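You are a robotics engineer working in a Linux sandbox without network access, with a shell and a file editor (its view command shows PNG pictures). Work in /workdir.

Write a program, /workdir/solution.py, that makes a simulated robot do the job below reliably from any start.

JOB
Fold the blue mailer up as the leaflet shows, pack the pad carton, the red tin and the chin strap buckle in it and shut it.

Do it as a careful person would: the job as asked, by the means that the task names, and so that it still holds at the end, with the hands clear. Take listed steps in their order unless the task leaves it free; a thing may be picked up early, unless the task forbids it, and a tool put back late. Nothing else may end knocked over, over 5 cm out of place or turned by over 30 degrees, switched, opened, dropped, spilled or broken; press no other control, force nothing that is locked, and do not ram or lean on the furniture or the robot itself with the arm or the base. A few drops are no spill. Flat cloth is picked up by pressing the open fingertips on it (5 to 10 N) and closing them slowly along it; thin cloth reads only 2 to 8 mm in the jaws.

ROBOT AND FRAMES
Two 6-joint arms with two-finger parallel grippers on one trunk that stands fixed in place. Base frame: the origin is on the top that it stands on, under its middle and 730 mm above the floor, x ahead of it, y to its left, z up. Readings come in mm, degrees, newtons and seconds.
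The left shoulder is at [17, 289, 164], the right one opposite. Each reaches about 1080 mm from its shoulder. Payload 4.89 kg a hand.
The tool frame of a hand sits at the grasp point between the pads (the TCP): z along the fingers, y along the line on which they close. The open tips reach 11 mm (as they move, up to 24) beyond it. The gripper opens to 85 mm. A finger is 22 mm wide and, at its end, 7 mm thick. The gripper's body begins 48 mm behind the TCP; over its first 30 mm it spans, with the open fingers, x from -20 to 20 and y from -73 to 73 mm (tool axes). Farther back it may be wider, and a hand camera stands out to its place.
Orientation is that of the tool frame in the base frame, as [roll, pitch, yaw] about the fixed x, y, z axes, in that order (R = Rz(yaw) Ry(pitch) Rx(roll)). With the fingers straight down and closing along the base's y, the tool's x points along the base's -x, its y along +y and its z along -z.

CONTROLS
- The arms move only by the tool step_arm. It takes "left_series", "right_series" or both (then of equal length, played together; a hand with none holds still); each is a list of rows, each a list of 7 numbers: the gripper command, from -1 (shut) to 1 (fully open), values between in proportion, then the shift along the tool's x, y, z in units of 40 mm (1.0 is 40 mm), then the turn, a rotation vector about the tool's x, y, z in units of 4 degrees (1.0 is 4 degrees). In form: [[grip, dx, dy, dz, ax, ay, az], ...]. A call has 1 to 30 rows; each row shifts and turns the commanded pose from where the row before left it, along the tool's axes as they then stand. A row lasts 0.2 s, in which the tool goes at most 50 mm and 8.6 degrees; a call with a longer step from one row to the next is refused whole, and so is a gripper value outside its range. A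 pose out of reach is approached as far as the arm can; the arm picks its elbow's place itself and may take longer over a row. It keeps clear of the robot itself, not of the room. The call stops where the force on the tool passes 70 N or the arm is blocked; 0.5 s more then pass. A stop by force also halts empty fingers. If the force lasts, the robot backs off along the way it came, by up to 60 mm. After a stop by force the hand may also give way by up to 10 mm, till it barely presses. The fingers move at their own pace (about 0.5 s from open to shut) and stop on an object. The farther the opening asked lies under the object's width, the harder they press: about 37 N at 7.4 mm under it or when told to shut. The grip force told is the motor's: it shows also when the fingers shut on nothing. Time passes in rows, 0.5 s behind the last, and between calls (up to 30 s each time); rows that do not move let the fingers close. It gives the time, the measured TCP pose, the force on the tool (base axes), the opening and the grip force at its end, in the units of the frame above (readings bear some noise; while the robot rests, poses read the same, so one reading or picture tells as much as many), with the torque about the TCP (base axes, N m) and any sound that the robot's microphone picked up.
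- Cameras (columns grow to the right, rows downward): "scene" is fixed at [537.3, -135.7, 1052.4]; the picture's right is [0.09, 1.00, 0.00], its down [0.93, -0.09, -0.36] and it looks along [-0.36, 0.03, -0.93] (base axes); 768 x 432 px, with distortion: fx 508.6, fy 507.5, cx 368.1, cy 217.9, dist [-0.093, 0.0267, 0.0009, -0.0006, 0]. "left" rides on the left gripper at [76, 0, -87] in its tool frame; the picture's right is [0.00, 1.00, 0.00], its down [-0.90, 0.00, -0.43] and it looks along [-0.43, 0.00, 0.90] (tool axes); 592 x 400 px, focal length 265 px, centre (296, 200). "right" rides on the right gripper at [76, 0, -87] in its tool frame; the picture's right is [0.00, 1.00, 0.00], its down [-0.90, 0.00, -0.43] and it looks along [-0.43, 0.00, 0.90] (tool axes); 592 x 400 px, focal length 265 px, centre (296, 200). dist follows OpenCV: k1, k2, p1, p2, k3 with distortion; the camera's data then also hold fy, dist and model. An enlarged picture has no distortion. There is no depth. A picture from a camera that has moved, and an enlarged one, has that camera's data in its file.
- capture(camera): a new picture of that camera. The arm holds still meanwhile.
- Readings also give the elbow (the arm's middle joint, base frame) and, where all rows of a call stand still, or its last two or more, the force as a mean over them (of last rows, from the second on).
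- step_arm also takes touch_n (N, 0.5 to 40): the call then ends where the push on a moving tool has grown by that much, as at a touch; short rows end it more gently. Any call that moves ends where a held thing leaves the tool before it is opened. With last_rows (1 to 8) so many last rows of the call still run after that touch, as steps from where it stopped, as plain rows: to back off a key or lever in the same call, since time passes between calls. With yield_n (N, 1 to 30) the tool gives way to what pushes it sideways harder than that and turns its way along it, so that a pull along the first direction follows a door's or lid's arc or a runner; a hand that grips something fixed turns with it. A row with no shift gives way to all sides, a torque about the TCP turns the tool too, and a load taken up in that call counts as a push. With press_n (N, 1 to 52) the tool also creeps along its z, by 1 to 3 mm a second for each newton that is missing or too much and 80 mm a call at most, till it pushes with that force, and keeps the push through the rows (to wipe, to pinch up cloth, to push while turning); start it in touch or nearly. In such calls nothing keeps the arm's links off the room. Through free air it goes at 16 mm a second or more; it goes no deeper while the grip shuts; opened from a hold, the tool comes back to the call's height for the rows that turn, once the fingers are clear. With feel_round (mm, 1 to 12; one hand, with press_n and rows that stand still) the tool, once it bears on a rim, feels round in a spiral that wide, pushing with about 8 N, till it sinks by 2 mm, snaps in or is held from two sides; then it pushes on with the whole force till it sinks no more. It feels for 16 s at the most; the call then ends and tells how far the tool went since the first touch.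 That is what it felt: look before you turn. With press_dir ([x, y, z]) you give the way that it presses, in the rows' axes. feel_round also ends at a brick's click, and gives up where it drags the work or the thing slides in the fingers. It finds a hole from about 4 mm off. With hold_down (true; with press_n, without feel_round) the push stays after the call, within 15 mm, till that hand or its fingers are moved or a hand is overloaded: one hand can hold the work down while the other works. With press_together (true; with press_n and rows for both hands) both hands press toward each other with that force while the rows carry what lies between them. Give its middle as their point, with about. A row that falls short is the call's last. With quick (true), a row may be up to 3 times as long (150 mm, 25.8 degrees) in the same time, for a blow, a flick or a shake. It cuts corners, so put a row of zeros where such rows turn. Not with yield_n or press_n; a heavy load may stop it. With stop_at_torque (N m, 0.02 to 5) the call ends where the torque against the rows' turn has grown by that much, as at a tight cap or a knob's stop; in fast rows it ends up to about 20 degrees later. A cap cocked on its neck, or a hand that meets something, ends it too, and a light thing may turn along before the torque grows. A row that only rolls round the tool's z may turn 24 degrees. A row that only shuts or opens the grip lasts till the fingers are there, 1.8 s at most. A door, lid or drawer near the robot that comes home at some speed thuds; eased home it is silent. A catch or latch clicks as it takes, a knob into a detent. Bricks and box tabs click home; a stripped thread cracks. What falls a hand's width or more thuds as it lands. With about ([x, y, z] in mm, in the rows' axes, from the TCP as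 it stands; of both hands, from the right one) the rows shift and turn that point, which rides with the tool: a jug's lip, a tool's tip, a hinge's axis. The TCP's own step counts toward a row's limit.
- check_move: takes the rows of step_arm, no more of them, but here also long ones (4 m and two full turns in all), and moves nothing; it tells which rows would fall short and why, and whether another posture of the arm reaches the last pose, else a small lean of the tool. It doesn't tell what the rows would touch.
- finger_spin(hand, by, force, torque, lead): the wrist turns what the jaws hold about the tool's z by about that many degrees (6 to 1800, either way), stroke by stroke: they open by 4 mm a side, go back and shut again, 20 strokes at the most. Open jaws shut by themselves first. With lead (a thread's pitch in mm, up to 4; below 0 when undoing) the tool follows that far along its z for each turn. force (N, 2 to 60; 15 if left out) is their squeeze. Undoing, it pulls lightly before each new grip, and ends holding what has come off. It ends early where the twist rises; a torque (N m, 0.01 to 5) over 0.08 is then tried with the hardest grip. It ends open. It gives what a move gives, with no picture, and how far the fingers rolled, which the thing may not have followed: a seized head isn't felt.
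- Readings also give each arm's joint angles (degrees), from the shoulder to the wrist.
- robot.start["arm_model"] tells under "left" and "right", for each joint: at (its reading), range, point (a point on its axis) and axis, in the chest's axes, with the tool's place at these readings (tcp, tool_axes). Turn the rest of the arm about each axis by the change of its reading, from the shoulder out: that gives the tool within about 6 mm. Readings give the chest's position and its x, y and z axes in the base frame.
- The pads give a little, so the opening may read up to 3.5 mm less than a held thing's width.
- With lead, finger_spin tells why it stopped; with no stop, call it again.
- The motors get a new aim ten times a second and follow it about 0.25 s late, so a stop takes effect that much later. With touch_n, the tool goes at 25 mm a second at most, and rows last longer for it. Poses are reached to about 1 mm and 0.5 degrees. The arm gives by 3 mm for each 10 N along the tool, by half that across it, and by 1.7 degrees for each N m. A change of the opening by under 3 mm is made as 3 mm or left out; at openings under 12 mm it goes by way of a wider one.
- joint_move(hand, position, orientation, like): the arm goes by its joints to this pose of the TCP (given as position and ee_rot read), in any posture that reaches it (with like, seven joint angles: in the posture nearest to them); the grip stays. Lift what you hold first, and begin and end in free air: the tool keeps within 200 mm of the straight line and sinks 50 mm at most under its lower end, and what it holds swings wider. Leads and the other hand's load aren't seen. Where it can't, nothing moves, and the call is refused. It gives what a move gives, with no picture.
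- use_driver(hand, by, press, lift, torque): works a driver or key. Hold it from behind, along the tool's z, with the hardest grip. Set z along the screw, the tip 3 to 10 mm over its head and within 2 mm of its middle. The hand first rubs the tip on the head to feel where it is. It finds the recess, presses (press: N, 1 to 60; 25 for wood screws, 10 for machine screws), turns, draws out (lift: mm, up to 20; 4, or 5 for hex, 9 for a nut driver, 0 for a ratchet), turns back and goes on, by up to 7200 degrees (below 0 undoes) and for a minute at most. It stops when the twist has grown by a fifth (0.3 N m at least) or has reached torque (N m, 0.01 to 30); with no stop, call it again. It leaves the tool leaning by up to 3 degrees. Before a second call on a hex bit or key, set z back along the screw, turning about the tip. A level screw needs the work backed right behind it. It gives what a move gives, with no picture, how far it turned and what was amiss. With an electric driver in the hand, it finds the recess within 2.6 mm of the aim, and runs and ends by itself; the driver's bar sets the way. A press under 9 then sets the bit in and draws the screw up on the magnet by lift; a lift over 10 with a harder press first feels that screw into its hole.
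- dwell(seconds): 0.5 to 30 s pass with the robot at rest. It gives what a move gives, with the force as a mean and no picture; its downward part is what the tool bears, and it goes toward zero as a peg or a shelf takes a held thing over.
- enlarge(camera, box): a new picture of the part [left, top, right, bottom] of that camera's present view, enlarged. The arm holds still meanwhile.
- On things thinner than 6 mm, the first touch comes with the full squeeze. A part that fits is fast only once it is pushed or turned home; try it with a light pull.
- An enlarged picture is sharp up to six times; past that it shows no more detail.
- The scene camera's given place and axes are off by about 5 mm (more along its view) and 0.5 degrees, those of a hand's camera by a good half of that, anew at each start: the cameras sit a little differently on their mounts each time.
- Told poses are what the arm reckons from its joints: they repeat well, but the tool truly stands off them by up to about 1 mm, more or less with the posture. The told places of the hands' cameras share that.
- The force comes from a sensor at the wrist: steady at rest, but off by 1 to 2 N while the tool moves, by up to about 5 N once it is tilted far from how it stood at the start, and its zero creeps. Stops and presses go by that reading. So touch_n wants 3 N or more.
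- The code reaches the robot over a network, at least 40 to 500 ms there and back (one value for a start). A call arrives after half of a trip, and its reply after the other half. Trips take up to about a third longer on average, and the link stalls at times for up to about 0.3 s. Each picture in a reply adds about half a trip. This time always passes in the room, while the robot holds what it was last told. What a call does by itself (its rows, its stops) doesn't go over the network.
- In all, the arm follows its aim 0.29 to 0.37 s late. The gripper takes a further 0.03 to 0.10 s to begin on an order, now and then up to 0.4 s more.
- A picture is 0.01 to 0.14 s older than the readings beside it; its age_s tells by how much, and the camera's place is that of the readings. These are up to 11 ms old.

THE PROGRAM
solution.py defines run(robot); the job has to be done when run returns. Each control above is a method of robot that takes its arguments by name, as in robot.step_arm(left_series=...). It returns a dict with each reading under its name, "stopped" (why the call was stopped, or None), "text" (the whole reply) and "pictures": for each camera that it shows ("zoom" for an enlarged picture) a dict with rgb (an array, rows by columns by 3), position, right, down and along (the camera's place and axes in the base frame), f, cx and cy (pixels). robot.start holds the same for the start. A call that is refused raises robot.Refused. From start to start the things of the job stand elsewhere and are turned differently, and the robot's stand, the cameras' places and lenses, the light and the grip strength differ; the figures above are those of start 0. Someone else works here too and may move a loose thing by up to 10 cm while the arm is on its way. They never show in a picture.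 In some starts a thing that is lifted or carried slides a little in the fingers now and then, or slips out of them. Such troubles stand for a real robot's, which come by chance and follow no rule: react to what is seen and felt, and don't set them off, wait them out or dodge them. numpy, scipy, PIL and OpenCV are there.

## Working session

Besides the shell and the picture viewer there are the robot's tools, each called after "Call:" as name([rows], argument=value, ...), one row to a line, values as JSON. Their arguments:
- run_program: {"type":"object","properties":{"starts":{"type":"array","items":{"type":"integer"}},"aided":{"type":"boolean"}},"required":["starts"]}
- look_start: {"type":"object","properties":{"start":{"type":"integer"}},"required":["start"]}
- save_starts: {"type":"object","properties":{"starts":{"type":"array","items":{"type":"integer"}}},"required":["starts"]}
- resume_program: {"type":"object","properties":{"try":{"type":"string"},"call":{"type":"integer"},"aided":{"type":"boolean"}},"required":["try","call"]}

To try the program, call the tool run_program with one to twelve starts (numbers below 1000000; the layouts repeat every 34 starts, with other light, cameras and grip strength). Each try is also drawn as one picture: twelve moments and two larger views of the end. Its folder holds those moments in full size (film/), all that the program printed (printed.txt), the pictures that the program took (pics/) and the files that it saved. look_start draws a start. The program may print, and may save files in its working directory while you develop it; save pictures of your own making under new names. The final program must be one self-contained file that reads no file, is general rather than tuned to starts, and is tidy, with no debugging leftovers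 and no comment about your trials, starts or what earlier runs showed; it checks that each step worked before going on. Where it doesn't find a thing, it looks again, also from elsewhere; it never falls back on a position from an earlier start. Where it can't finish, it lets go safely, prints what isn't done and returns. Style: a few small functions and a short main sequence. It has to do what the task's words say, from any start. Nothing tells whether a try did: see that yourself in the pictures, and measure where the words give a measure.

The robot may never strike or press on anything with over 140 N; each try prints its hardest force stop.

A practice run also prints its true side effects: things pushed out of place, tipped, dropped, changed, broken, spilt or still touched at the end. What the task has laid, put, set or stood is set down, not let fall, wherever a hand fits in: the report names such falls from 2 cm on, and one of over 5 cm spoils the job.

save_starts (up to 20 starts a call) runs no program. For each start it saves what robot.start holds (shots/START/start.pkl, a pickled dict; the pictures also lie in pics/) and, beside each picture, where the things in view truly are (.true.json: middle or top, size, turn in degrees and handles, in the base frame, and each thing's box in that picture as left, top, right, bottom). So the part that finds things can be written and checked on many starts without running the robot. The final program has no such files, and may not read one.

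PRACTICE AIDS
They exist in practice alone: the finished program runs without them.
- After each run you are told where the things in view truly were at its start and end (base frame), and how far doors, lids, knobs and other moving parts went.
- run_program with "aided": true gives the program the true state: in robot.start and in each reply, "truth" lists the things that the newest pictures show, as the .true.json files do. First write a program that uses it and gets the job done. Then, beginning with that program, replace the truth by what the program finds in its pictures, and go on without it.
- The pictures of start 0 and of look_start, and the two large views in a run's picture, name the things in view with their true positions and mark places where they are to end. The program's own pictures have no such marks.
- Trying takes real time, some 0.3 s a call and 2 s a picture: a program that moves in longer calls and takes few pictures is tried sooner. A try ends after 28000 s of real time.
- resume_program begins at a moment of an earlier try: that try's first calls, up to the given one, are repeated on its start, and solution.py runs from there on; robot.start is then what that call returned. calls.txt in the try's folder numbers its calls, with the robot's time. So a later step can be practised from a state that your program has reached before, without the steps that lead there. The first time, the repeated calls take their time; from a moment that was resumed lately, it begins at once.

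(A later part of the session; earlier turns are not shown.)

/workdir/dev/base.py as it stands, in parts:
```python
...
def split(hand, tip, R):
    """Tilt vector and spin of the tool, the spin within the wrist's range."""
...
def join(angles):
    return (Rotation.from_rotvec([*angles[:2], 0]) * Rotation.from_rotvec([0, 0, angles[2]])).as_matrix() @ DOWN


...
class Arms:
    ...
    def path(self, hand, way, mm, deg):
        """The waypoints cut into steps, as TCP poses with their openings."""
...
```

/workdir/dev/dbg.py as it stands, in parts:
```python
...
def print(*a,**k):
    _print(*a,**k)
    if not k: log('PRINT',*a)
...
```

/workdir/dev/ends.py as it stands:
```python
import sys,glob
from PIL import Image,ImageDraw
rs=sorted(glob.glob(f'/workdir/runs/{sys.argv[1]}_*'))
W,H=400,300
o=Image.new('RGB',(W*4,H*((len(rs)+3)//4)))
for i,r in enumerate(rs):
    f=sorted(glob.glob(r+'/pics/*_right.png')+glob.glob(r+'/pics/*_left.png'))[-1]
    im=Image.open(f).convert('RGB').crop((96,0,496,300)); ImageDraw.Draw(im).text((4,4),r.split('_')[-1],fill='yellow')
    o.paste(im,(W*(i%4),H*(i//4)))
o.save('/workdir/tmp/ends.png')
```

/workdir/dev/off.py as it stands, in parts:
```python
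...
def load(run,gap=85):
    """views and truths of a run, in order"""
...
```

View /workdir/tmp/ends.png

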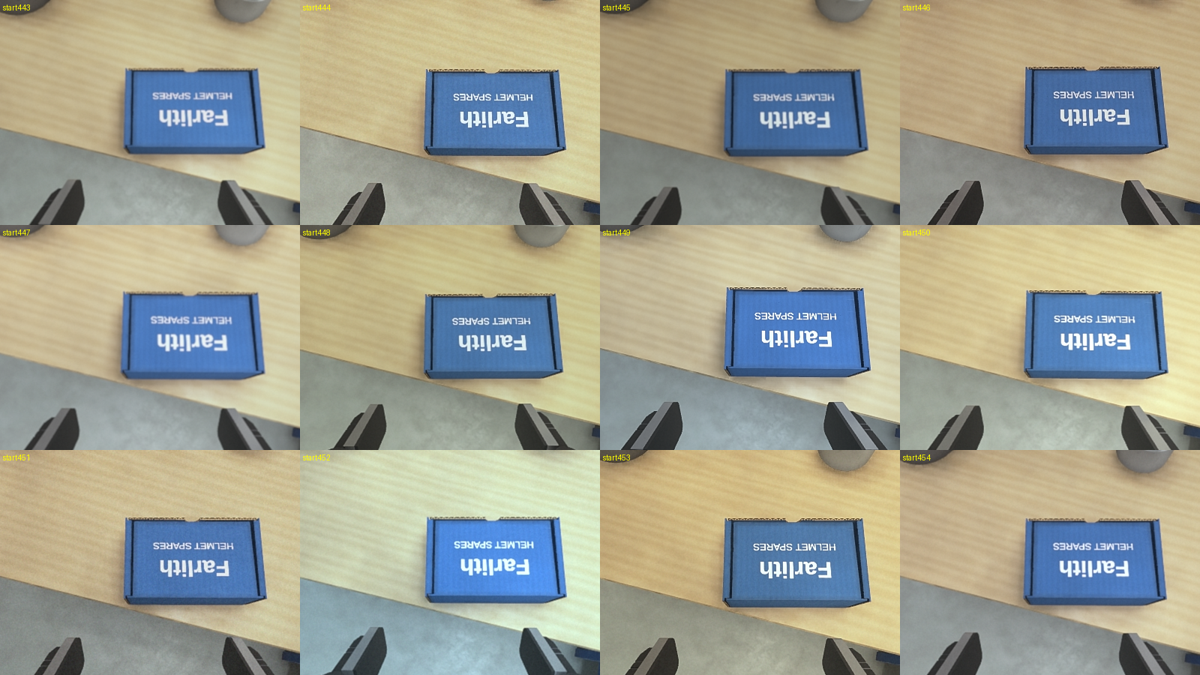

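Call:
run_program(starts=[455,456,457,459,460,461,462,463,464,465,467,487])

```text
start 455: the program ran to its end; ended at 1012 s after 410 calls; force stops 0; side effects: none; picture: runs/084_start455/film.png
truly, at the start (base frame, mm): blue mailer middle [255.0, -90.0, 2.0], turned 97.0 degrees; pad carton middle [214.0, -405.0, 9.0], turned 38.0 degrees; blue mailer inside top [251.0, -91.0, 3.0], turned 97.0 degrees; red tin middle [219.0, 290.0, 9.0], turned 147.0 degrees; chin strap buckle middle [104.0, 225.0, 8.0], turned 38.0 degrees; vice screw bar middle [430.0, 478.0, 216.0], turned to -0.0 degrees (shut 0.0, open 200.0); vice jaw middle [430.0, 553.0, 240.0], slid to -0.0 (shut 0.0, open 80.0); blue mailer left front ear middle [355.0, -193.0, 2.0], turned to -0.0 degrees (shut 90.0, open 0.0); blue mailer right front ear middle [326.0, 35.0, 2.0], turned to -0.0 degrees (shut 90.0, open 0.0); blue mailer left inner wall middle [280.0, -283.0, 2.0], turned to 0.0 degrees (shut 90.0, open 0.0); blue mailer left wall top middle [275.0, -249.0, 2.0], turned to 0.0 degrees (shut 90.0, open 0.0)
truly, at the end (base frame, mm): blue mailer middle [309.0, -51.0, 2.0], turned -76.0 degrees; pad carton middle [325.0, -100.0, 12.0], turned -161.0 degrees; blue mailer inside top [313.0, -50.0, 3.0], turned -76.0 degrees; red tin middle [315.0, 8.0, 12.0], turned 60.0 degrees; chin strap buckle middle [299.0, -41.0, 11.0], turned -165.0 degrees; vice screw bar middle [430.0, 478.0, 216.0], turned to -0.0 degrees (shut 0.0, open 200.0); vice jaw middle [430.0, 553.0, 240.0], slid to -0.0 (shut 0.0, open 80.0); blue mailer right wall top middle [330.0, -139.0, 65.0], turned to 89.4 degrees (shut 90.0, open 0.0); blue mailer right outer wall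 middle [331.0, -142.0, 33.0], turned to 89.6 degrees (shut 90.0, open 0.0); blue mailer right lid wing middle [329.0, -130.0, 39.0], turned to 91.3 degrees (shut 90.0, open 0.0); blue mailer right inner wall middle [329.0, -135.0, 34.0], turned to 89.9 degrees (shut 90.0, open 0.0); blue mailer right front ear middle [300.0, -146.0, 32.0], turned to 89.5 degrees (shut 90.0, open 0.0); blue mailer lid middle [310.0, -51.0, 62.0], turned to 91.5 degrees (shut 90.0, open 0.0); blue mailer back wall middle [363.0, -38.0, 33.0], turned to 90.9 degrees (shut 90.0, open 0.0); blue mailer left wall top middle [288.0, 37.0, 65.0], turned to 88.7 degrees (shut 90.0, open 0.0); blue mailer tuck flap middle [257.0, -64.0, 32.0], turned to 88.1 degrees (shut 90.0, open 0.0)
truly, parts that move: vice screw bar turns from 0 (shut) to 200 (open) degrees: -0 at the start, -0 to -0 on the way, -0 at the end; vice jaw slides from 0 (shut) to 80 (open) mm: -0 at the start, -0 to -0 on the way, -0 at the end; blue mailer left front ear turns from 90 (shut) to 0 (open) degrees: -0 at the start, -22.9 to 144.4 on the way, 89.5 at the end; blue mailer right front ear turns from 90 (shut) to 0 (open) degrees: -0 at the start, -22.9 to 144.3 on the way, 89.5 at the end; blue mailer left inner wall turns from 90 (shut) to 0 (open) degrees: 0 at the start, 0 to 108.3 on the way, 90.6 at the end; blue mailer left wall top turns from 90 (shut) to 0 (open) degrees: 0 at the start, -0.8 to 99.5 on the way, 88.7 at the end; blue mailer left outer wall turns from 90 (shut) to 0 (open) degrees: -0 at the start, -0 to 90.4 on the way, 89.6 at the end; blue mailer right inner wall turns from 90 (shut) to 0 (open) degrees: 0 at the start, 0 to 100 on the way, 89.9 at the end
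The mailer is folded, packed and shut.

start 456: the program ran to its end; ended at 981 s after 394 calls; force stops 0; side effects: none; picture: runs/084_start456/film.png
truly, at the start (base frame, mm): blue mailer middle [246.0, 5.0, 2.0], turned 107.0 degrees; pad carton middle [108.0, -284.0, 9.0], turned 113.0 degrees; blue mailer inside top [242.0, 4.0, 3.0], turned 107.0 degrees; red tin middle [41.0, 171.0, 9.0], turned -130.0 degrees; chin strap buckle middle [230.0, 281.0, 8.0], turned 147.0 degrees; vice screw bar middle [430.0, 478.0, 216.0], turned to -0.0 degrees (shut 0.0, open 200.0); vice jaw middle [430.0, 552.0, 240.0], slid to -0.0 (shut 0.0, open 80.0); sanding block middle [760.0, 678.0, 185.0], turned -6.0 degrees; blue mailer left front ear middle [363.0, -79.0, 2.0], turned to -0.0 degrees (shut 90.0, open 0.0); left finishing bench drawer middle [721.0, 746.0, 48.0], slid to 0.0 (shut 0.0, open 415.0); blue mailer left inner wall middle [304.0, -180.0, 2.0], turned to 0.0 degrees (shut 90.0, open 0.0); masking tape middle [665.0, 838.0, 183.0], turned -90.0 degrees; blue mailer left wall top middle [294.0, -147.0, 2.0], turned to 0.0 degrees (shut 90.0, open 0.0)
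truly, at the end (base frame, mm): blue mailer middle [308.0, -50.0, 2.0], turned -76.0 degrees; pad carton middle [319.0, -102.0, 12.0], turned -164.0 degrees; blue mailer inside top [312.0, -50.0, 3.0], turned -76.0 degrees; red tin middle [317.0, 8.0, 12.0], turned 103.0 degrees; chin strap buckle middle [297.0, -42.0, 11.0], turned 13.0 degrees; vice screw bar middle [430.0, 478.0, 216.0], turned to -0.0 degrees (shut 0.0, open 200.0); vice jaw middle [430.0, 552.0, 240.0], slid to -0.0 (shut 0.0, open 80.0); blue mailer right wall top middle [329.0, -138.0, 65.0], turned to 85.1 degrees (shut 90.0, open 0.0); blue mailer right outer wall middle [330.0, -141.0, 33.0], turned to 89.6 degrees (shut 90.0, open 0.0); blue mailer right lid wing middle [328.0, -130.0, 39.0], turned to 90.4 degrees (shut 90.0, open 0.0); blue mailer right inner wall middle [328.0, -134.0, 34.0], turned to 94.3 degrees (shut 90.0, open 0.0); blue mailer right front ear middle [298.0, -146.0, 32.0], turned to 89.5 degrees (shut 90.0, open 0.0); blue mailer lid middle [308.0, -50.0, 62.0], turned to 91.5 degrees (shut 90.0, open 0.0); blue mailer back wall middle [362.0, -37.0, 33.0], turned to 90.9 degrees (shut 90.0, open 0.0); blue mailer left wall top middle [287.0, 37.0, 65.0], turned to 90.0 degrees (shut 90.0, open 0.0); blue mailer left outer wall middle [286.0, 40.0, 33.0], turned to 89.6 degrees (shut 90.0, open 0.0)
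truly, parts that move: vice screw bar turns from 0 (shut) to 200 (open) degrees: -0 at the start, -0 to -0 on the way, -0 at the end; vice jaw slides from 0 (shut) to 80 (open) mm: -0 at the start, -0 to -0 on the way, -0 at the end; blue mailer left front ear turns from 90 (shut) to 0 (open) degrees: -0 at the start, -23.9 to 146 on the way, 89.5 at the end; left finishing bench drawer slides from 0 (shut) to 415 (open) mm: 0 at the start, 0 to 0 on the way, 0 at the end; blue mailer left inner wall turns from 90 (shut) to 0 (open) degrees: 0 at the start, 0 to 110.1 on the way, 89.3 at the end; blue mailer left wall top turns from 90 (shut) to 0 (open) degrees: 0 at the start, -0.8 to 99.4 on the way, 90 at the end; blue mailer right front ear turns from 90 (shut) to 0 (open) degrees: -0 at the start, -23.9 to 142.9 on the way, 89.5 at the end; blue mailer front wall turns from 90 (shut) to 0 (open) degrees: 0 at the start, 0 to 145.1 on the way, 89.4 at the end
The mailer is folded, packed and shut.

start 457: the program ran to its end; ended at 997 s after 411 calls; force stops 0; side effects: none; picture: runs/084_start457/film.png
truly, at the start (base frame, mm): blue mailer middle [255.0, -113.0, 2.0], turned 84.0 degrees; pad carton middle [294.0, -417.0, 9.0], turned -48.0 degrees; blue mailer inside top [251.0, -112.0, 3.0], turned 84.0 degrees; red tin middle [178.0, 269.0, 9.0], turned -111.0 degrees; chin strap buckle middle [58.0, 200.0, 8.0], turned 155.0 degrees; blue mailer right front ear middle [354.0, -8.0, 2.0], turned to -0.0 degrees (shut 90.0, open 0.0); vice screw bar middle [430.0, 478.0, 216.0], turned to -0.0 degrees (shut 0.0, open 200.0); blue mailer right inner wall middle [277.0, 80.0, 2.0], turned to 0.0 degrees (shut 90.0, open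 0.0); blue mailer right wall top middle [273.0, 46.0, 2.0], turned to 0.0 degrees (shut 90.0, open 0.0); blue mailer right outer wall middle [269.0, 11.0, 2.0], turned to -0.0 degrees (shut 90.0, open 0.0); blue mailer front wall middle [343.0, -123.0, 2.0], turned to 0.0 degrees (shut 90.0, open 0.0); vice jaw middle [430.0, 553.0, 240.0], slid to -0.0 (shut 0.0, open 80.0)
truly, at the end (base frame, mm): blue mailer middle [309.0, -50.0, 2.0], turned -76.0 degrees; pad carton middle [323.0, -98.0, 12.0], turned 20.0 degrees; blue mailer inside top [312.0, -49.0, 3.0], turned -76.0 degrees; red tin middle [315.0, 11.0, 12.0], turned 146.0 degrees; chin strap buckle middle [295.0, -41.0, 11.0], turned 15.0 degrees; vice screw bar middle [430.0, 478.0, 216.0], turned to -0.0 degrees (shut 0.0, open 200.0); vice jaw middle [430.0, 553.0, 240.0], slid to -0.0 (shut 0.0, open 80.0); blue mailer right wall top middle [330.0, -138.0, 65.0], turned to 89.3 degrees (shut 90.0, open 0.0); blue mailer right outer wall middle [331.0, -141.0, 33.0], turned to 89.6 degrees (shut 90.0, open 0.0); blue mailer right lid wing middle [329.0, -129.0, 39.0], turned to 91.8 degrees (shut 90.0, open 0.0); blue mailer right inner wall middle [329.0, -134.0, 34.0], turned to 90.0 degrees (shut 90.0, open 0.0); blue mailer right front ear middle [299.0, -145.0, 32.0], turned to 89.5 degrees (shut 90.0, open 0.0); blue mailer lid middle [309.0, -50.0, 62.0], turned to 91.5 degrees (shut 90.0, open 0.0); blue mailer back wall middle [363.0, -37.0, 33.0], turned to 90.9 degrees (shut 90.0, open 0.0); blue mailer left wall top middle [287.0, 38.0, 65.0], turned to 85.8 degrees (shut 90.0, open 0.0); blue mailer tuck flap middle [256.0, -63.0, 32.0], turned to 88.1 degrees (shut 90.0, open 0.0)
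truly, parts that move: blue mailer right front ear turns from 90 (shut) to 0 (open) degrees: -0 at the start, -25.9 to 144.4 on the way, 89.5 at the end; vice screw bar turns from 0 (shut) to 200 (open) degrees: -0 at the start, -0 to -0 on the way, -0 at the end; blue mailer right inner wall turns from 90 (shut) to 0 (open) degrees: 0 at the start, 0 to 103 on the way, 90 at the end; blue mailer right wall top turns from 90 (shut) to 0 (open) degrees: 0 at the start, 0 to 99.2 on the way, 89.3 at the end; blue mailer right outer wall turns from 90 (shut) to 0 (open) degrees: -0 at the start, -0 to 90.4 on the way, 89.6 at the end; blue mailer front wall turns from 90 (shut) to 0 (open) degrees: 0 at the start, 0 to 145.8 on the way, 89.3 at the end; vice jaw slides from 0 (shut) to 80 (open) mm: -0 at the start, -0 to -0 on the way, -0 at the end; blue mailer left front ear turns from 90 (shut) to 0 (open) degrees: -0 at the start, -25.9 to 144 on the way, 89.5 at the end
The mailer is folded, packed and shut.

start 459: the program ran to its end; ended at 1036 s after 439 calls; force stops 0; side effects: none; picture: runs/084_start459/film.png
truly, at the start (base frame, mm): blue mailer middle [258.0, -18.0, 2.0], turned 94.0 degrees; pad carton middle [251.0, -311.0, 9.0], turned 13.0 degrees; blue mailer inside top [254.0, -19.0, 3.0], turned 94.0 degrees; red tin middle [336.0, 246.0, 9.0], turned 89.0 degrees; chin strap buckle middle [177.0, 287.0, 8.0], turned 32.0 degrees; vice screw bar middle [430.0, 478.0, 216.0], turned to -0.0 degrees (shut 0.0, open 200.0); vice jaw middle [430.0, 552.0, 240.0], slid to -0.0 (shut 0.0, open 80.0); blue mailer left front ear middle [353.0, -127.0, 2.0], turned to -0.0 degrees (shut 90.0, open 0.0); blue mailer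 front wall middle [346.0, -12.0, 2.0], turned to 0.0 degrees (shut 90.0, open 0.0); blue mailer right front ear middle [337.0, 102.0, 2.0], turned to -0.0 degrees (shut 90.0, open 0.0); blue mailer left wall top middle [269.0, -178.0, 2.0], turned to 0.0 degrees (shut 90.0, open 0.0); blue mailer left outer wall middle [267.0, -143.0, 2.0], turned to -0.0 degrees (shut 90.0, open 0.0); blue mailer left inner wall middle [272.0, -212.0, 2.0], turned to 0.0 degrees (shut 90.0, open 0.0); blue mailer right inner wall middle [245.0, 175.0, 2.0], turned to 0.0 degrees (shut 90.0, open 0.0); blue mailer right wall top middle [247.0, 141.0, 2.0], turned to 0.0 degrees (shut 90.0, open 0.0); blue mailer right outer wall middle [250.0, 106.0, 2.0], turned to -0.0 degrees (shut 90.0, open 0.0)
truly, at the end (base frame, mm): blue mailer middle [309.0, -51.0, 2.0], turned -76.0 degrees; pad carton middle [320.0, -102.0, 12.0], turned 18.0 degrees; blue mailer inside top [313.0, -50.0, 3.0], turned -76.0 degrees; red tin middle [314.0, 10.0, 12.0], turned -57.0 degrees; chin strap buckle middle [299.0, -40.0, 11.0], turned -166.0 degrees; blue mailer right wall top middle [330.0, -138.0, 65.0], turned to 86.0 degrees (shut 90.0, open 0.0); blue mailer right outer wall middle [331.0, -142.0, 33.0], turned to 89.6 degrees (shut 90.0, open 0.0); blue mailer right lid wing middle [329.0, -130.0, 39.0], turned to 90.9 degrees (shut 90.0, open 0.0); blue mailer right inner wall middle [329.0, -135.0, 34.0], turned to 93.3 degrees (shut 90.0, open 0.0); blue mailer right front ear middle [299.0, -146.0, 32.0], turned to 89.5 degrees (shut 90.0, open 0.0); blue mailer lid middle [309.0, -51.0, 62.0], turned to 91.5 degrees (shut 90.0, open 0.0); blue mailer back wall middle [363.0, -37.0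, 33.0], turned to 90.9 degrees (shut 90.0, open 0.0); blue mailer left wall top middle [287.0, 37.0, 65.0], turned to 90.6 degrees (shut 90.0, open 0.0); blue mailer tuck flap middle [256.0, -64.0, 32.0], turned to 88.1 degrees (shut 90.0, open 0.0); blue mailer front wall middle [253.0, -64.0, 33.0], turned to 89.3 degrees (shut 90.0, open 0.0); blue mailer left outer wall middle [286.0, 40.0, 33.0], turned to 89.6 degrees (shut 90.0, open 0.0)
truly, parts that move: vice screw bar turns from 0 (shut) to 200 (open) degrees: -0 at the start, -0 to -0 on the way, -0 at the end; vice jaw slides from 0 (shut) to 80 (open) mm: -0 at the start, -0 to -0 on the way, -0 at the end; blue mailer left front ear turns from 90 (shut) to 0 (open) degrees: -0 at the start, -23.8 to 143.2 on the way, 89.5 at the end; blue mailer front wall turns from 90 (shut) to 0 (open) degrees: 0 at the start, 0 to 145.1 on the way, 89.3 at the end; blue mailer right front ear turns from 90 (shut) to 0 (open) degrees: -0 at the start, -23.8 to 145.9 on the way, 89.5 at the end; blue mailer left wall top turns from 90 (shut) to 0 (open) degrees: 0 at the start, -0.7 to 99.4 on the way, 90.6 at the end; blue mailer left outer wall turns from 90 (shut) to 0 (open) degrees: -0 at the start, -0.8 to 90.4 on the way, 89.6 at the end; blue mailer left inner wall turns from 90 (shut) to 0 (open) degrees: 0 at the start, 0 to 99.3 on the way, 88.7 at the end
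The mailer is folded, packed and shut.

start 460: the program ran to its end; ended at 1084 s after 482 calls; force stops 1, the hardest at 70 N; side effects: none; picture: runs/084_start460/film.png
truly, at the start (base frame, mm): blue mailer middle [242.0, -80.0, 2.0], turned 99.0 degrees; pad carton middle [261.0, -421.0, 9.0], turned -144.0 degrees; blue mailer inside top [238.0, -81.0, 3.0], turned 99.0 degrees; red tin middle [81.0, 88.0, 9.0], turned 111.0 degrees; chin strap buckle middle [117.0, 250.0, 8.0], turned 59.0 degrees; vice screw bar middle [380.0, 428.0, 216.0], turned to -0.0 degrees (shut 0.0, open 200.0); blue mailer right front ear middle [309.0, 47.0, 2.0], turned to -0.0 degrees (shut 90.0, open 0.0); blue mailer front wall middle [328.0, -66.0, 2.0], turned to 0.0 degrees (shut 90.0, open 0.0); blue mailer left front ear middle [346.0, -180.0, 2.0], turned to -0.0 degrees (shut 90.0, open 0.0); blue mailer left inner wall middle [274.0, -272.0, 2.0], turned to 0.0 degrees (shut 90.0, open 0.0)
truly, at the end (base frame, mm): blue mailer middle [263.0, -51.0, 2.0], turned -76.0 degrees; pad carton middle [275.0, -103.0, 12.0], turned 18.0 degrees; blue mailer inside top [266.0, -50.0, 3.0], turned -76.0 degrees; red tin middle [270.0, 10.0, 12.0], turned -54.0 degrees; chin strap buckle middle [253.0, -42.0, 11.0], turned 14.0 degrees; vice screw bar middle [380.0, 428.0, 216.0], turned to -0.0 degrees (shut 0.0, open 200.0); vice jaw middle [380.0, 503.0, 240.0], slid to -0.0 (shut 0.0, open 80.0); blue mailer right wall top middle [284.0, -139.0, 65.0], turned to 87.3 degrees (shut 90.0, open 0.0); blue mailer right outer wall middle [285.0, -142.0, 33.0], turned to 89.6 degrees (shut 90.0, open 0.0); blue mailer right lid wing middle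 [283.0, -130.0, 39.0], turned to 91.1 degrees (shut 90.0, open 0.0); blue mailer right inner wall middle [283.0, -135.0, 34.0], turned to 92.0 degrees (shut 90.0, open 0.0); blue mailer right front ear middle [253.0, -146.0, 32.0], turned to 89.5 degrees (shut 90.0, open 0.0); blue mailer lid middle [263.0, -51.0, 62.0], turned to 91.5 degrees (shut 90.0, open 0.0); blue mailer back wall middle [317.0, -38.0, 33.0], turned to 90.9 degrees (shut 90.0, open 0.0); blue mailer left wall top middle [241.0, 36.0, 65.0], turned to 87.3 degrees (shut 90.0, open 0.0); blue mailer tuck flap middle [210.0, -64.0, 32.0], turned to 88.1 degrees (shut 90.0, open 0.0)
truly, parts that move: vice screw bar turns from 0 (shut) to 200 (open) degrees: -0 at the start, -0 to -0 on the way, -0 at the end; blue mailer right front ear turns from 90 (shut) to 0 (open) degrees: -0 at the start, -22.4 to 144.7 on the way, 89.5 at the end; blue mailer front wall turns from 90 (shut) to 0 (open) degrees: 0 at the start, 0 to 144.6 on the way, 89.4 at the end; blue mailer left front ear turns from 90 (shut) to 0 (open) degrees: -0 at the start, -22.4 to 144.7 on the way, 89.5 at the end; blue mailer left inner wall turns from 90 (shut) to 0 (open) degrees: 0 at the start, 0 to 109.8 on the way, 92 at the end; vice jaw slides from 0 (shut) to 80 (open) mm: -0 at the start, -0 to -0 on the way, -0 at the end; blue mailer left wall top turns from 90 (shut) to 0 (open) degrees: 0 at the start, -0.7 to 99.4 on the way, 87.3 at the end; blue mailer left outer wall turns from 90 (shut) to 0 (open) degrees: -0 at the start, -0.1 to 90.4 on the way, 89.6 at the end
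Interrupted: stopped in row 13 (left hand): the force on the tool passed its limit at 70 N (the readings are from after the stop); the commanded pose is now the measured one
Interrupted: a pose is out of reach
Drawing the left hand back: a pose is out of reach
Drawing the left hand back: a pose is out of reach
Drawing the left hand back: a pose is out of reach
Drawing the left hand back: a pose is out of reach
The mailer is folded, packed and shut.

start 461: the program ran to its end; ended at 1055 s after 424 calls; force stops 0; side effects: none; picture: runs/084_start461/film.png
truly, at the start (base frame, mm): blue mailer middle [235.0, 5.0, 2.0], turned 86.0 degrees; pad carton middle [194.0, -347.0, 9.0], turned 107.0 degrees; blue mailer inside top [231.0, 5.0, 3.0], turned 86.0 degrees; chin strap buckle middle [209.0, 327.0, 8.0], turned -52.0 degrees; blue mailer left front ear middle [314.0, -116.0, 2.0], turned to -0.0 degrees (shut 90.0, open 0.0); blue mailer front wall middle [322.0, -1.0, 2.0], turned to 0.0 degrees (shut 90.0, open 0.0); blue mailer right inner wall middle [247.0, 198.0, 2.0], turned to 0.0 degrees (shut 90.0, open 0.0); blue mailer left outer wall middle [227.0, -120.0, 2.0], turned to -0.0 degrees (shut 90.0, open 0.0); blue mailer left wall top middle [224.0, -155.0, 2.0], turned to 0.0 degrees (shut 90.0, open 0.0); blue mailer left inner wall middle [222.0, -189.0, 2.0], turned to 0.0 degrees (shut 90.0, open 0.0); blue mailer right wall top middle [245.0, 164.0, 2.0], turned to 0.0 degrees (shut 90.0, open 0.0)
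truly, at the end (base frame, mm): blue mailer middle [310.0, -50.0, 2.0], turned -76.0 degrees; pad carton middle [324.0, -99.0, 12.0], turned -161.0 degrees; blue mailer inside top [314.0, -49.0, 3.0], turned -76.0 degrees; red tin middle [318.0, 13.0, 12.0], turned -6.0 degrees; chin strap buckle middle [299.0, -40.0, 11.0], turned -163.0 degrees; blue mailer right wall top middle [333.0, -137.0, 65.0], turned to 89.3 degrees (shut 90.0, open 0.0); blue mailer right outer wall middle [334.0, -140.0, 33.0], turned to 89.6 degrees (shut 90.0, open 0.0); blue mailer right lid wing middle [332.0, -128.0, 39.0], turned to 91.5 degrees (shut 90.0, open 0.0); blue mailer right inner wall middle [332.0, -134.0, 34.0], turned to 90.1 degrees (shut 90.0, open 0.0); blue mailer right front ear middle [302.0, -145.0, 32.0], turned to 89.5 degrees (shut 90.0, open 0.0); blue mailer lid middle [311.0, -50.0, 62.0], turned to 91.5 degrees (shut 90.0, open 0.0); blue mailer left wall top middle [288.0, 38.0, 65.0], turned to 89.1 degrees (shut 90.0, open 0.0); blue mailer back wall middle [365.0, -36.0, 33.0], turned to 90.9 degrees (shut 90.0, open 0.0); blue mailer tuck flap middle [258.0, -63.0, 32.0], turned to 88.1 degrees (shut 90.0, open 0.0); blue mailer front wall middle [255.0, -64.0, 33.0], turned to 89.4 degrees (shut 90.0, open 0.0); blue mailer left outer wall middle [287.0, 41.0, 33.0], turned to 89.6 degrees (shut 90.0, open 0.0)
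truly, parts that move: blue mailer left front ear turns from 90 (shut) to 0 (open) degrees: -0 at the start, -23.9 to 144.2 on the way, 89.5 at the end; blue mailer front wall turns from 90 (shut) to 0 (open) degrees: 0 at the start, 0 to 145.1 on the way, 89.4 at the end; blue mailer right inner wall turns from 90 (shut) to 0 (open) degrees: 0 at the start, 0 to 99.7 on the way, 90.1 at the end; blue mailer left outer wall turns from 90 (shut) to 0 (open) degrees: -0 at the start, -0.1 to 90.4 on the way, 89.6 at the end; blue mailer left wall top turns from 90 (shut) to 0 (open) degrees: 0 at the start, -0.7 to 99.5 on the way, 89.1 at the end; blue mailer left inner wall turns from 90 (shut) to 0 (open) degrees: 0 at the start, 0 to 109.6 on the way, 90.3 at the end; blue mailer right wall top turns from 90 (shut) to 0 (open) degrees: 0 at the start, 0 to 98.7 on the way, 89.3 at the end; blue mailer right outer wall turns from 90 (shut) to 0 (open) degrees: -0 at the start, -0 to 90.4 on the way, 89.6 at the end
The mailer is folded, packed and shut.

start 462: the program ran to its end; ended at 963 s after 408 calls; force stops 0; side effects: none; picture: runs/084_start462/film.png
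truly, at the start (base frame, mm): blue mailer middle [248.0, -29.0, 2.0], turned 102.0 degrees; pad carton middle [223.0, -367.0, 9.0], turned 79.0 degrees; blue mailer inside top [244.0, -30.0, 3.0], turned 102.0 degrees; red tin middle [248.0, 305.0, 9.0], turned 160.0 degrees; chin strap buckle middle [303.0, 212.0, 8.0], turned -124.0 degrees; vice screw bar middle [380.0, 528.0, 216.0], turned to -0.0 degrees (shut 0.0, open 200.0); blue mailer left front ear middle [357.0, -123.0, 2.0], turned to -0.0 degrees (shut 90.0, open 0.0); vice jaw middle [380.0, 602.0, 240.0], slid to -0.0 (shut 0.0, open 80.0); blue mailer left inner wall middle [289.0, -219.0, 2.0], turned to 0.0 degrees (shut 90.0, open 0.0); blue mailer left wall top middle [282.0, -186.0, 2.0], turned to 0.0 degrees (shut 90.0, open 0.0); blue mailer left outer wall middle [274.0, -151.0, 2.0], turned to -0.0 degrees (shut 90.0, open 0.0)
truly, at the end (base frame, mm): blue mailer middle [260.0, -50.0, 2.0], turned -76.0 degrees; pad carton middle [272.0, -100.0, 12.0], turned -162.0 degrees; blue mailer inside top [264.0, -49.0, 3.0], turned -76.0 degrees; red tin middle [270.0, 10.0, 12.0], turned 74.0 degrees; chin strap buckle middle [250.0, -40.0, 11.0], turned -165.0 degrees; vice screw bar middle [380.0, 528.0, 216.0], turned to -0.0 degrees (shut 0.0, open 200.0); blue mailer right wall top middle [282.0, -137.0, 65.0], turned to 86.8 degrees (shut 90.0, open 0.0); vice jaw middle [380.0, 602.0, 240.0], slid to -0.0 (shut 0.0, open 80.0); blue mailer right outer wall middle [283.0, -141.0, 33.0], turned to 89.6 degrees (shut 90.0, open 0.0); blue mailer right lid wing middle [281.0, -129.0, 39.0], turned to 89.3 degrees (shut 90.0, open 0.0); blue mailer right inner wall middle [281.0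, -134.0, 34.0], turned to 92.5 degrees (shut 90.0, open 0.0); blue mailer right front ear middle [251.0, -145.0, 32.0], turned to 89.5 degrees (shut 90.0, open 0.0); blue mailer lid middle [261.0, -50.0, 62.0], turned to 91.5 degrees (shut 90.0, open 0.0); blue mailer back wall middle [314.0, -36.0, 33.0], turned to 90.9 degrees (shut 90.0, open 0.0); blue mailer left wall top middle [238.0, 38.0, 65.0], turned to 90.8 degrees (shut 90.0, open 0.0); blue mailer tuck flap middle [208.0, -63.0, 32.0], turned to 88.1 degrees (shut 90.0, open 0.0)
truly, parts that move: vice screw bar turns from 0 (shut) to 200 (open) degrees: -0 at the start, -0 to -0 on the way, -0 at the end; blue mailer left front ear turns from 90 (shut) to 0 (open) degrees: -0 at the start, -24.3 to 144.8 on the way, 89.5 at the end; vice jaw slides from 0 (shut) to 80 (open) mm: -0 at the start, -0 to -0 on the way, -0 at the end; blue mailer left inner wall turns from 90 (shut) to 0 (open) degrees: 0 at the start, 0 to 99 on the way, 88.5 at the end; blue mailer left wall top turns from 90 (shut) to 0 (open) degrees: 0 at the start, -0.8 to 99.5 on the way, 90.8 at the end; blue mailer left outer wall turns from 90 (shut) to 0 (open) degrees: -0 at the start, -0 to 90.4 on the way, 89.6 at the end; blue mailer right front ear turns from 90 (shut) to 0 (open) degrees: -0 at the start, -24.3 to 143.3 on the way, 89.5 at the end; blue mailer right wall top turns from 90 (shut) to 0 (open) degrees: 0 at the start, 0 to 98.7 on the way, 86.8 at the end
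The mailer is folded, packed and shut.

start 463: the program ran to its end; ended at 1253 s after 461 calls; force stops 0; side effects: none; picture: runs/084_start463/film.png
truly, at the start (base frame, mm): blue mailer middle [229.0, -31.0, 2.0], turned 70.0 degrees; pad carton middle [251.0, -427.0, 9.0], turned -90.0 degrees; blue mailer inside top [225.0, -30.0, 3.0], turned 70.0 degrees; red tin middle [205.0, 224.0, 9.0], turned -86.0 degrees; chin strap buckle middle [92.0, 267.0, 8.0], turned -121.0 degrees; blue mailer right front ear middle [350.0, 46.0, 2.0], turned to -0.0 degrees (shut 90.0, open 0.0); blue mailer right inner wall middle [296.0, 151.0, 2.0], turned to 0.0 degrees (shut 90.0, open 0.0); blue mailer right wall top middle [285.0, 119.0, 2.0], turned to 0.0 degrees (shut 90.0, open 0.0); blue mailer right outer wall middle [272.0, 86.0, 2.0], turned to -0.0 degrees (shut 90.0, open 0.0); blue mailer front wall middle [311.0, -62.0, 2.0], turned to 0.0 degrees (shut 90.0, open 0.0); blue mailer right back ear middle [188.0, 107.0, 2.0], turned to 0.0 degrees (shut 90.0, open 0.0)
truly, at the end (base frame, mm): blue mailer middle [260.0, -51.0, 2.0], turned -76.0 degrees; pad carton middle [276.0, -99.0, 12.0], turned 20.0 degrees; blue mailer inside top [264.0, -51.0, 3.0], turned -76.0 degrees; red tin middle [268.0, 11.0, 12.0], turned 123.0 degrees; chin strap buckle middle [252.0, -41.0, 11.0], turned -164.0 degrees; blue mailer right wall top middle [282.0, -139.0, 65.0], turned to 87.9 degrees (shut 90.0, open 0.0); blue mailer right outer wall middle [283.0, -142.0, 33.0], turned to 89.6 degrees (shut 90.0, open 0.0); blue mailer right lid wing middle [281.0, -130.0, 39.0], turned to 91.7 degrees (shut 90.0, open 0.0); blue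 mailer right inner wall middle [281.0, -135.0, 34.0], turned to 91.4 degrees (shut 90.0, open 0.0); blue mailer right front ear middle [251.0, -147.0, 32.0], turned to 89.5 degrees (shut 90.0, open 0.0); blue mailer lid middle [261.0, -51.0, 62.0], turned to 91.5 degrees (shut 90.0, open 0.0); blue mailer back wall middle [315.0, -38.0, 33.0], turned to 90.9 degrees (shut 90.0, open 0.0); blue mailer left wall top middle [239.0, 36.0, 65.0], turned to 88.0 degrees (shut 90.0, open 0.0); blue mailer tuck flap middle [208.0, -64.0, 32.0], turned to 88.1 degrees (shut 90.0, open 0.0); blue mailer front wall middle [205.0, -65.0, 33.0], turned to 89.4 degrees (shut 90.0, open 0.0); blue mailer left outer wall middle [238.0, 39.0, 33.0], turned to 89.6 degrees (shut 90.0, open 0.0)
truly, parts that move: blue mailer right front ear turns from 90 (shut) to 0 (open) degrees: -0 at the start, -27.9 to 145.1 on the way, 89.5 at the end; blue mailer right inner wall turns from 90 (shut) to 0 (open) degrees: 0 at the start, 0 to 109.9 on the way, 91.4 at the end; blue mailer right wall top turns from 90 (shut) to 0 (open) degrees: 0 at the start, 0 to 99.1 on the way, 87.9 at the end; blue mailer right outer wall turns from 90 (shut) to 0 (open) degrees: -0 at the start, -0 to 90.4 on the way, 89.6 at the end; blue mailer front wall turns from 90 (shut) to 0 (open) degrees: 0 at the start, 0 to 146.8 on the way, 89.4 at the end; blue mailer right back ear turns from 90 (shut) to 0 (open) degrees: 0 at the start, -32.2 to 145.4 on the way, 89.5 at the end; blue mailer left front ear turns from 90 (shut) to 0 (open) degrees: -0 at the start, -27.9 to 145.8 on the way, 89.5 at the end; blue mailer right lid wing turns from 90 (shut) to 0 (open) degrees: 0 at the start, -1.5 to 156.6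 on the way, 91.7 at the end
The mailer is folded, packed and shut.

start 464: the program ran to its end; ended at 1118 s after 440 calls; force stops 0; side effects: none; picture: runs/084_start464/film.png
truly, at the start (base frame, mm): blue mailer middle [198.0, -20.0, 2.0], turned 117.0 degrees; pad carton middle [247.0, -378.0, 9.0], turned -39.0 degrees; blue mailer inside top [194.0, -22.0, 3.0], turned 117.0 degrees; red tin middle [230.0, 256.0, 9.0], turned 10.0 degrees; chin strap buckle middle [132.0, 266.0, 8.0], turned -173.0 degrees; blue mailer left inner wall middle [287.0, -193.0, 2.0], turned to 0.0 degrees (shut 90.0, open 0.0); blue mailer left front ear middle [328.0, -82.0, 2.0], turned to -0.0 degrees (shut 90.0, open 0.0); blue mailer left wall top middle [272.0, -162.0, 2.0], turned to 0.0 degrees (shut 90.0, open 0.0)
truly, at the end (base frame, mm): blue mailer middle [258.0, -51.0, 2.0], turned -76.0 degrees; pad carton middle [269.0, -102.0, 12.0], turned 17.0 degrees; blue mailer inside top [262.0, -50.0, 3.0], turned -76.0 degrees; red tin middle [268.0, 10.0, 12.0], turned -180.0 degrees; chin strap buckle middle [246.0, -41.0, 11.0], turned -165.0 degrees; blue mailer right wall top middle [280.0, -138.0, 65.0], turned to 87.3 degrees (shut 90.0, open 0.0); blue mailer right outer wall middle [281.0, -141.0, 33.0], turned to 89.6 degrees (shut 90.0, open 0.0); blue mailer right lid wing middle [279.0, -129.0, 39.0], turned to 91.5 degrees (shut 90.0, open 0.0); blue mailer right inner wall middle [279.0, -134.0, 34.0], turned to 92.1 degrees (shut 90.0, open 0.0); blue mailer right front ear middle [250.0, -146.0, 32.0], turned to 89.5 degrees (shut 90.0, open 0.0); blue mailer lid middle [259.0, -51.0, 62.0], turned to 91.5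 degrees (shut 90.0, open 0.0); blue mailer back wall middle [313.0, -37.0, 33.0], turned to 90.9 degrees (shut 90.0, open 0.0); blue mailer left wall top middle [236.0, 37.0, 65.0], turned to 89.2 degrees (shut 90.0, open 0.0); blue mailer tuck flap middle [206.0, -64.0, 32.0], turned to 88.1 degrees (shut 90.0, open 0.0); blue mailer front wall middle [203.0, -65.0, 33.0], turned to 89.4 degrees (shut 90.0, open 0.0); blue mailer left outer wall middle [235.0, 40.0, 33.0], turned to 89.6 degrees (shut 90.0, open 0.0)
truly, parts that move: blue mailer left inner wall turns from 90 (shut) to 0 (open) degrees: 0 at the start, 0 to 110.2 on the way, 90.1 at the end; blue mailer left front ear turns from 90 (shut) to 0 (open) degrees: -0 at the start, -25 to 144.2 on the way, 89.5 at the end; blue mailer left wall top turns from 90 (shut) to 0 (open) degrees: 0 at the start, -0.7 to 99.6 on the way, 89.2 at the end; blue mailer right front ear turns from 90 (shut) to 0 (open) degrees: -0 at the start, -25 to 149.1 on the way, 89.5 at the end; blue mailer front wall turns from 90 (shut) to 0 (open) degrees: 0 at the start, 0 to 145.5 on the way, 89.4 at the end; blue mailer right outer wall turns from 90 (shut) to 0 (open) degrees: -0 at the start, -0 to 90.9 on the way, 89.6 at the end; blue mailer right wall top turns from 90 (shut) to 0 (open) degrees: 0 at the start, 0 to 96.7 on the way, 87.3 at the end; blue mailer right inner wall turns from 90 (shut) to 0 (open) degrees: 0 at the start, 0 to 111 on the way, 92.1 at the end
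The mailer is folded, packed and shut.

start 465: the program ran to its end; ended at 1041 s after 414 calls; force stops 0; side effects: none; picture: runs/084_start465/film.png
truly, at the start (base frame, mm): blue mailer middle [224.0, -164.0, 2.0], turned 70.0 degrees; pad carton middle [318.0, -388.0, 9.0], turned -154.0 degrees; blue mailer inside top [220.0, -163.0, 3.0], turned 70.0 degrees; red tin middle [186.0, 114.0, 9.0], turned -8.0 degrees; chin strap buckle middle [305.0, 251.0, 8.0], turned 45.0 degrees; blue mailer right front ear middle [344.0, -85.0, 2.0], turned to -0.0 degrees (shut 90.0, open 0.0); blue mailer right inner wall middle [289.0, 19.0, 2.0], turned to 0.0 degrees (shut 90.0, open 0.0); blue mailer right wall top middle [278.0, -13.0, 2.0], turned to 0.0 degrees (shut 90.0, open 0.0); blue mailer right outer wall middle [266.0, -46.0, 2.0], turned to -0.0 degrees (shut 90.0, open 0.0); blue mailer front wall middle [307.0, -193.0, 2.0], turned to 0.0 degrees (shut 90.0, open 0.0); blue mailer right back ear middle [181.0, -27.0, 2.0], turned to 0.0 degrees (shut 90.0, open 0.0); vice screw bar middle [430.0, 428.0, 216.0], turned to -0.0 degrees (shut 0.0, open 200.0); blue mailer back wall middle [141.0, -134.0, 2.0], turned to -0.0 degrees (shut 90.0, open 0.0); blue mailer left front ear middle [267.0, -301.0, 2.0], turned to -0.0 degrees (shut 90.0, open 0.0)
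truly, at the end (base frame, mm): blue mailer middle [306.0, -51.0, 2.0], turned -76.0 degrees; pad carton middle [318.0, -101.0, 12.0], turned 16.0 degrees; blue mailer inside top [310.0, -50.0, 3.0], turned -76.0 degrees; red tin middle [315.0, 7.0, 12.0], turned -179.0 degrees; chin strap buckle middle [296.0, -41.0, 11.0], turned -166.0 degrees; vice jaw middle [430.0, 502.0, 240.0], slid to -0.0 (shut 0.0, open 80.0); blue mailer right wall top middle [328.0, -139.0, 65.0], turned to 87.8 degrees (shut 90.0, open 0.0); blue mailer right outer wall middle [329.0, -142.0, 33.0], turned to 89.6 degrees (shut 90.0, open 0.0); blue mailer right lid wing middle [327.0, -130.0, 39.0], turned to 91.4 degrees (shut 90.0, open 0.0); blue mailer right inner wall middle [327.0, -135.0, 34.0], turned to 91.5 degrees (shut 90.0, open 0.0); blue mailer right front ear middle [297.0, -146.0, 32.0], turned to 89.5 degrees (shut 90.0, open 0.0); blue mailer lid middle [307.0, -51.0, 62.0], turned to 91.5 degrees (shut 90.0, open 0.0); blue mailer back wall middle [360.0, -37.0, 33.0], turned to 90.9 degrees (shut 90.0, open 0.0); blue mailer left wall top middle [284.0, 37.0, 65.0], turned to 88.2 degrees (shut 90.0, open 0.0); blue mailer tuck flap middle [254.0, -64.0, 32.0], turned to 88.1 degrees (shut 90.0, open 0.0); blue mailer front wall middle [251.0, -65.0, 33.0], turned to 89.4 degrees (shut 90.0, open 0.0)
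truly, parts that move: blue mailer right front ear turns from 90 (shut) to 0 (open) degrees: -0 at the start, -26.7 to 145.9 on the way, 89.5 at the end; blue mailer right inner wall turns from 90 (shut) to 0 (open) degrees: 0 at the start, 0 to 109.6 on the way, 91.5 at the end; blue mailer right wall top turns from 90 (shut) to 0 (open) degrees: 0 at the start, 0 to 99.2 on the way, 87.8 at the end; blue mailer right outer wall turns from 90 (shut) to 0 (open) degrees: -0 at the start, -0 to 90.4 on the way, 89.6 at the end; blue mailer front wall turns from 90 (shut) to 0 (open) degrees: 0 at the start, 0 to 146.1 on the way, 89.4 at the end; blue mailer right back ear turns from 90 (shut) to 0 (open) degrees: 0 at the start, -46.1 to 145.1 on the way, 89.5 at the end; vice screw bar turns from 0 (shut) to 200 (open) degrees: -0 at the start, -0 to -0 on the way, -0 at the end; blue mailer back wall turns from 90 (shut) to 0 (open) degrees: -0 at the start, -0 to 152.6 on the way, 90.9 at the end
The mailer is folded, packed and shut.

start 467: the program ran to its end; ended at 1024 s after 415 calls; force stops 0; side effects: none; picture: runs/084_start467/film.png
truly, at the start (base frame, mm): blue mailer middle [261.0, -16.0, 2.0], turned 117.0 degrees; pad carton middle [325.0, -311.0, 9.0], turned 66.0 degrees; blue mailer inside top [258.0, -18.0, 3.0], turned 117.0 degrees; blue mailer left inner wall middle [349.0, -189.0, 2.0], turned to 0.0 degrees (shut 90.0, open 0.0); blue mailer left wall top middle [334.0, -159.0, 2.0], turned to 0.0 degrees (shut 90.0, open 0.0); blue mailer left front ear middle [391.0, -79.0, 2.0], turned to -0.0 degrees (shut 90.0, open 0.0); blue mailer left outer wall middle [318.0, -128.0, 2.0], turned to -0.0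 degrees (shut 90.0, open 0.0); blue mailer left back ear middle [236.0, -158.0, 2.0], turned to 0.0 degrees (shut 90.0, open 0.0); blue mailer front wall middle [339.0, 23.0, 2.0], turned to 0.0 degrees (shut 90.0, open 0.0)
truly, at the end (base frame, mm): blue mailer middle [310.0, -50.0, 2.0], turned -76.0 degrees; pad carton middle [315.0, -104.0, 12.0], turned -167.0 degrees; blue mailer inside top [314.0, -49.0, 3.0], turned -76.0 degrees; red tin middle [321.0, 7.0, 12.0], turned 162.0 degrees; chin strap buckle middle [300.0, -42.0, 11.0], turned 14.0 degrees; blue mailer right wall top middle [331.0, -138.0, 65.0], turned to 86.6 degrees (shut 90.0, open 0.0); blue mailer right outer wall middle [332.0, -141.0, 33.0], turned to 89.6 degrees (shut 90.0, open 0.0); blue mailer right lid wing middle [330.0, -130.0, 39.0], turned to 90.5 degrees (shut 90.0, open 0.0); blue mailer right inner wall middle [330.0, -134.0, 34.0], turned to 92.7 degrees (shut 90.0, open 0.0); blue mailer right front ear middle [300.0, -146.0, 32.0], turned to 89.5 degrees (shut 90.0, open 0.0); blue mailer lid middle [310.0, -50.0, 62.0], turned to 91.5 degrees (shut 90.0, open 0.0); blue mailer left wall top middle [288.0, 37.0, 65.0], turned to 87.1 degrees (shut 90.0, open 0.0); blue mailer back wall middle [364.0, -37.0, 33.0], turned to 90.9 degrees (shut 90.0, open 0.0); blue mailer left outer wall middle [287.0, 40.0, 33.0], turned to 89.6 degrees (shut 90.0, open 0.0); blue mailer tuck flap middle [258.0, -63.0, 32.0], turned to 88.1 degrees (shut 90.0, open 0.0); blue mailer front wall middle [255.0, -64.0, 33.0], turned to 89.4 degrees (shut 90.0, open 0.0)
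truly, parts that move: blue mailer left inner wall turns from 90 (shut) to 0 (open) degrees: 0 at the start, 0 to 109.8 on the way, 92.2 at the end; blue mailer left wall top turns from 90 (shut) to 0 (open) degrees: 0 at the start, -0.8 to 99.5 on the way, 87.1 at the end; blue mailer left front ear turns from 90 (shut) to 0 (open) degrees: -0 at the start, -22.4 to 144 on the way, 89.5 at the end; blue mailer left outer wall turns from 90 (shut) to 0 (open) degrees: -0 at the start, -0 to 90.4 on the way, 89.6 at the end; blue mailer left back ear turns from 90 (shut) to 0 (open) degrees: 0 at the start, -32.3 to 145.6 on the way, 89.5 at the end; blue mailer front wall turns from 90 (shut) to 0 (open) degrees: 0 at the start, 0 to 144.6 on the way, 89.4 at the end; blue mailer right outer wall turns from 90 (shut) to 0 (open) degrees: -0 at the start, -0.1 to 90.4 on the way, 89.6 at the end; blue mailer right back ear turns from 90 (shut) to 0 (open) degrees: 0 at the start, -32.3 to 144.5 on the way, 89.5 at the end
The mailer is folded, packed and shut.

start 487: the program ran to its end; ended at 1292 s after 531 calls; force stops 0; side effects: none; picture: runs/084_start487/film.png
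truly, at the start (base frame, mm): blue mailer middle [223.0, -59.0, 2.0], turned 55.0 degrees; pad carton middle [171.0, -344.0, 9.0], turned 164.0 degrees; chin strap buckle middle [26.0, 236.0, 8.0], turned -45.0 degrees; vice screw bar middle [380.0, 428.0, 216.0], turned to -0.0 degrees (shut 0.0, open 200.0); blue mailer front wall middle [296.0, -109.0, 2.0], turned to 0.0 degrees (shut 90.0, open 0.0); blue mailer right front ear middle [360.0, -14.0, 2.0], turned to -0.0 degrees (shut 90.0, open 0.0); blue mailer right inner wall middle [334.0, 101.0, 2.0], turned to 0.0 degrees (shut 90.0, open 0.0); blue mailer right wall top middle [314.0, 72.0, 2.0], turned to 0.0 degrees (shut 90.0, open 0.0); blue mailer left front ear middle [229.0, -203.0, 2.0], turned to -0.0 degrees (shut 90.0, open 0.0); blue mailer right outer wall middle [295.0, 44.0, 2.0], turned to -0.0 degrees (shut 90.0, open 0.0)
truly, at the end (base frame, mm): blue mailer middle [261.0, -51.0, 2.0], turned -76.0 degrees; pad carton middle [273.0, -101.0, 12.0], turned 19.0 degrees; blue mailer inside top [265.0, -50.0, 3.0], turned -76.0 degrees; red tin middle [270.0, 9.0, 12.0], turned -30.0 degrees; chin strap buckle middle [253.0, -41.0, 11.0], turned -166.0 degrees; blue mailer right wall top middle [283.0, -139.0, 65.0], turned to 87.5 degrees (shut 90.0, open 0.0); blue mailer right outer wall middle [283.0, -142.0, 33.0], turned to 89.6 degrees (shut 90.0, open 0.0); blue mailer right lid wing middle [282.0, -130.0, 39.0], turned to 90.5 degrees (shut 90.0, open 0.0); blue mailer right inner wall middle [282.0, -135.0, 34.0], turned to 91.8 degrees (shut 90.0, open 0.0); blue mailer right front ear middle [252.0, -146.0, 32.0], turned to 89.5 degrees (shut 90.0, open 0.0); blue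 mailer lid middle [261.0, -51.0, 62.0], turned to 91.5 degrees (shut 90.0, open 0.0); blue mailer back wall middle [315.0, -38.0, 33.0], turned to 90.9 degrees (shut 90.0, open 0.0); blue mailer left wall top middle [239.0, 36.0, 65.0], turned to 87.0 degrees (shut 90.0, open 0.0); blue mailer tuck flap middle [209.0, -64.0, 32.0], turned to 88.1 degrees (shut 90.0, open 0.0); blue mailer front wall middle [206.0, -65.0, 33.0], turned to 89.3 degrees (shut 90.0, open 0.0); blue mailer left outer wall middle [238.0, 40.0, 33.0], turned to 89.6 degrees (shut 90.0, open 0.0)
truly, parts that move: vice screw bar turns from 0 (shut) to 200 (open) degrees: -0 at the start, -0 to -0 on the way, -0 at the end; blue mailer front wall turns from 90 (shut) to 0 (open) degrees: 0 at the start, 0 to 146.9 on the way, 89.3 at the end; blue mailer right front ear turns from 90 (shut) to 0 (open) degrees: -0 at the start, -27.9 to 146.7 on the way, 89.5 at the end; blue mailer right inner wall turns from 90 (shut) to 0 (open) degrees: 0 at the start, 0 to 110.3 on the way, 91.8 at the end; blue mailer right wall top turns from 90 (shut) to 0 (open) degrees: 0 at the start, 0 to 99 on the way, 87.5 at the end; blue mailer left front ear turns from 90 (shut) to 0 (open) degrees: -0 at the start, -27.9 to 144.1 on the way, 89.5 at the end; blue mailer right outer wall turns from 90 (shut) to 0 (open) degrees: -0 at the start, -0 to 90.4 on the way, 89.6 at the end; blue mailer right back ear turns from 90 (shut) to 0 (open) degrees: 0 at the start, -46.5 to 145 on the way, 89.5 at the end
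Interrupted: the side wall has not creased
Interrupted: a pose is out of reach
Interrupted: a pose is out of reach
The mailer is folded, packed and shut.
```

```bash
cd /workdir; python3 dev/ends.py 084; python3 -c "
from PIL import Image
im=Image.open('tmp/ends.png'); im.resize((1000,562)).save('tmp/ends.png')"; cat > dev/caps.py <<'EOF'
import json,glob,os,sys
r=sys.argv[1]; lo,hi=map(int,sys.argv[2:4])
calls=[l.split() for l in open(r+'/calls.txt') if l[0].isdigit()]
caps=[(int(c[0]),c[1]) for c in calls if c[3]=='capture']
fs=sorted(glob.glob(r+'/pics/*.json'))[3:]
print('; '.join(f"{n} {float(t):.0f}s {os.path.basename(f)[:5]} {[round(v) for v in json.load(open(f))['position']]}" for (n,t),f in zip(caps,fs) if lo<=n<=hi))
EOF
python3 dev/caps.py runs/084_start460 18 380; grep -v -E "step_arm$|capture$|dwell$" runs/084_start460/calls.txt | head
```

```text
23 54s 030_l [206, 88, 174]; 32 68s 041_l [142, 161, 176]; 39 91s 051_r [302, -128, 348]; 67 151s 087_r [302, -126, 348]; 77 176s 099_r [244, -132, 347]; 101 250s 128_r [245, -125, 347]; 107 262s 135_r [244, -125, 348]; 119 288s 148_r [243, -128, 347]; 121 289s 151_r [262, -122, 378]; 123 291s 153_r [243, -128, 347]; 129 302s 159_r [253, -126, 348]; 151 354s 184_r [253, -126, 346]; 156 365s 190_l [210, -15, 348]; 184 424s 221_l [211, -19, 348]; 186 426s 223_l [230, -11, 378]; 188 428s 225_l [211, -19, 348]; 190 430s 227_l [204, -54, 348]; 200 451s 238_r [245, -133, 348]; 205 462s 243_l [209, -16, 348]; 227 516s 267_l [211, -17, 348]; 238 542s 279_r [249, -131, 347]; 245 555s 286_r [249, -129, 347]; 268 605s 311_r [249, -128, 347]; 279 632s 323_l [214, -19, 341]; 303 684s 348_l [216, -20, 348]; 309 699s 355_r [363, -348, 174]; 325 731s 372_r [252, -131, 348]; 331 748s 378_l [142, 160, 173]; 347 783s 395_l [214, -17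, 346]; 351 791s 399_l [153, 222, 208]; 360 805s 408_l [174, 114, 208]; 365 815s 414_l [61, 43, 176]; 376 835s 425_l [217, -16, 348]
```

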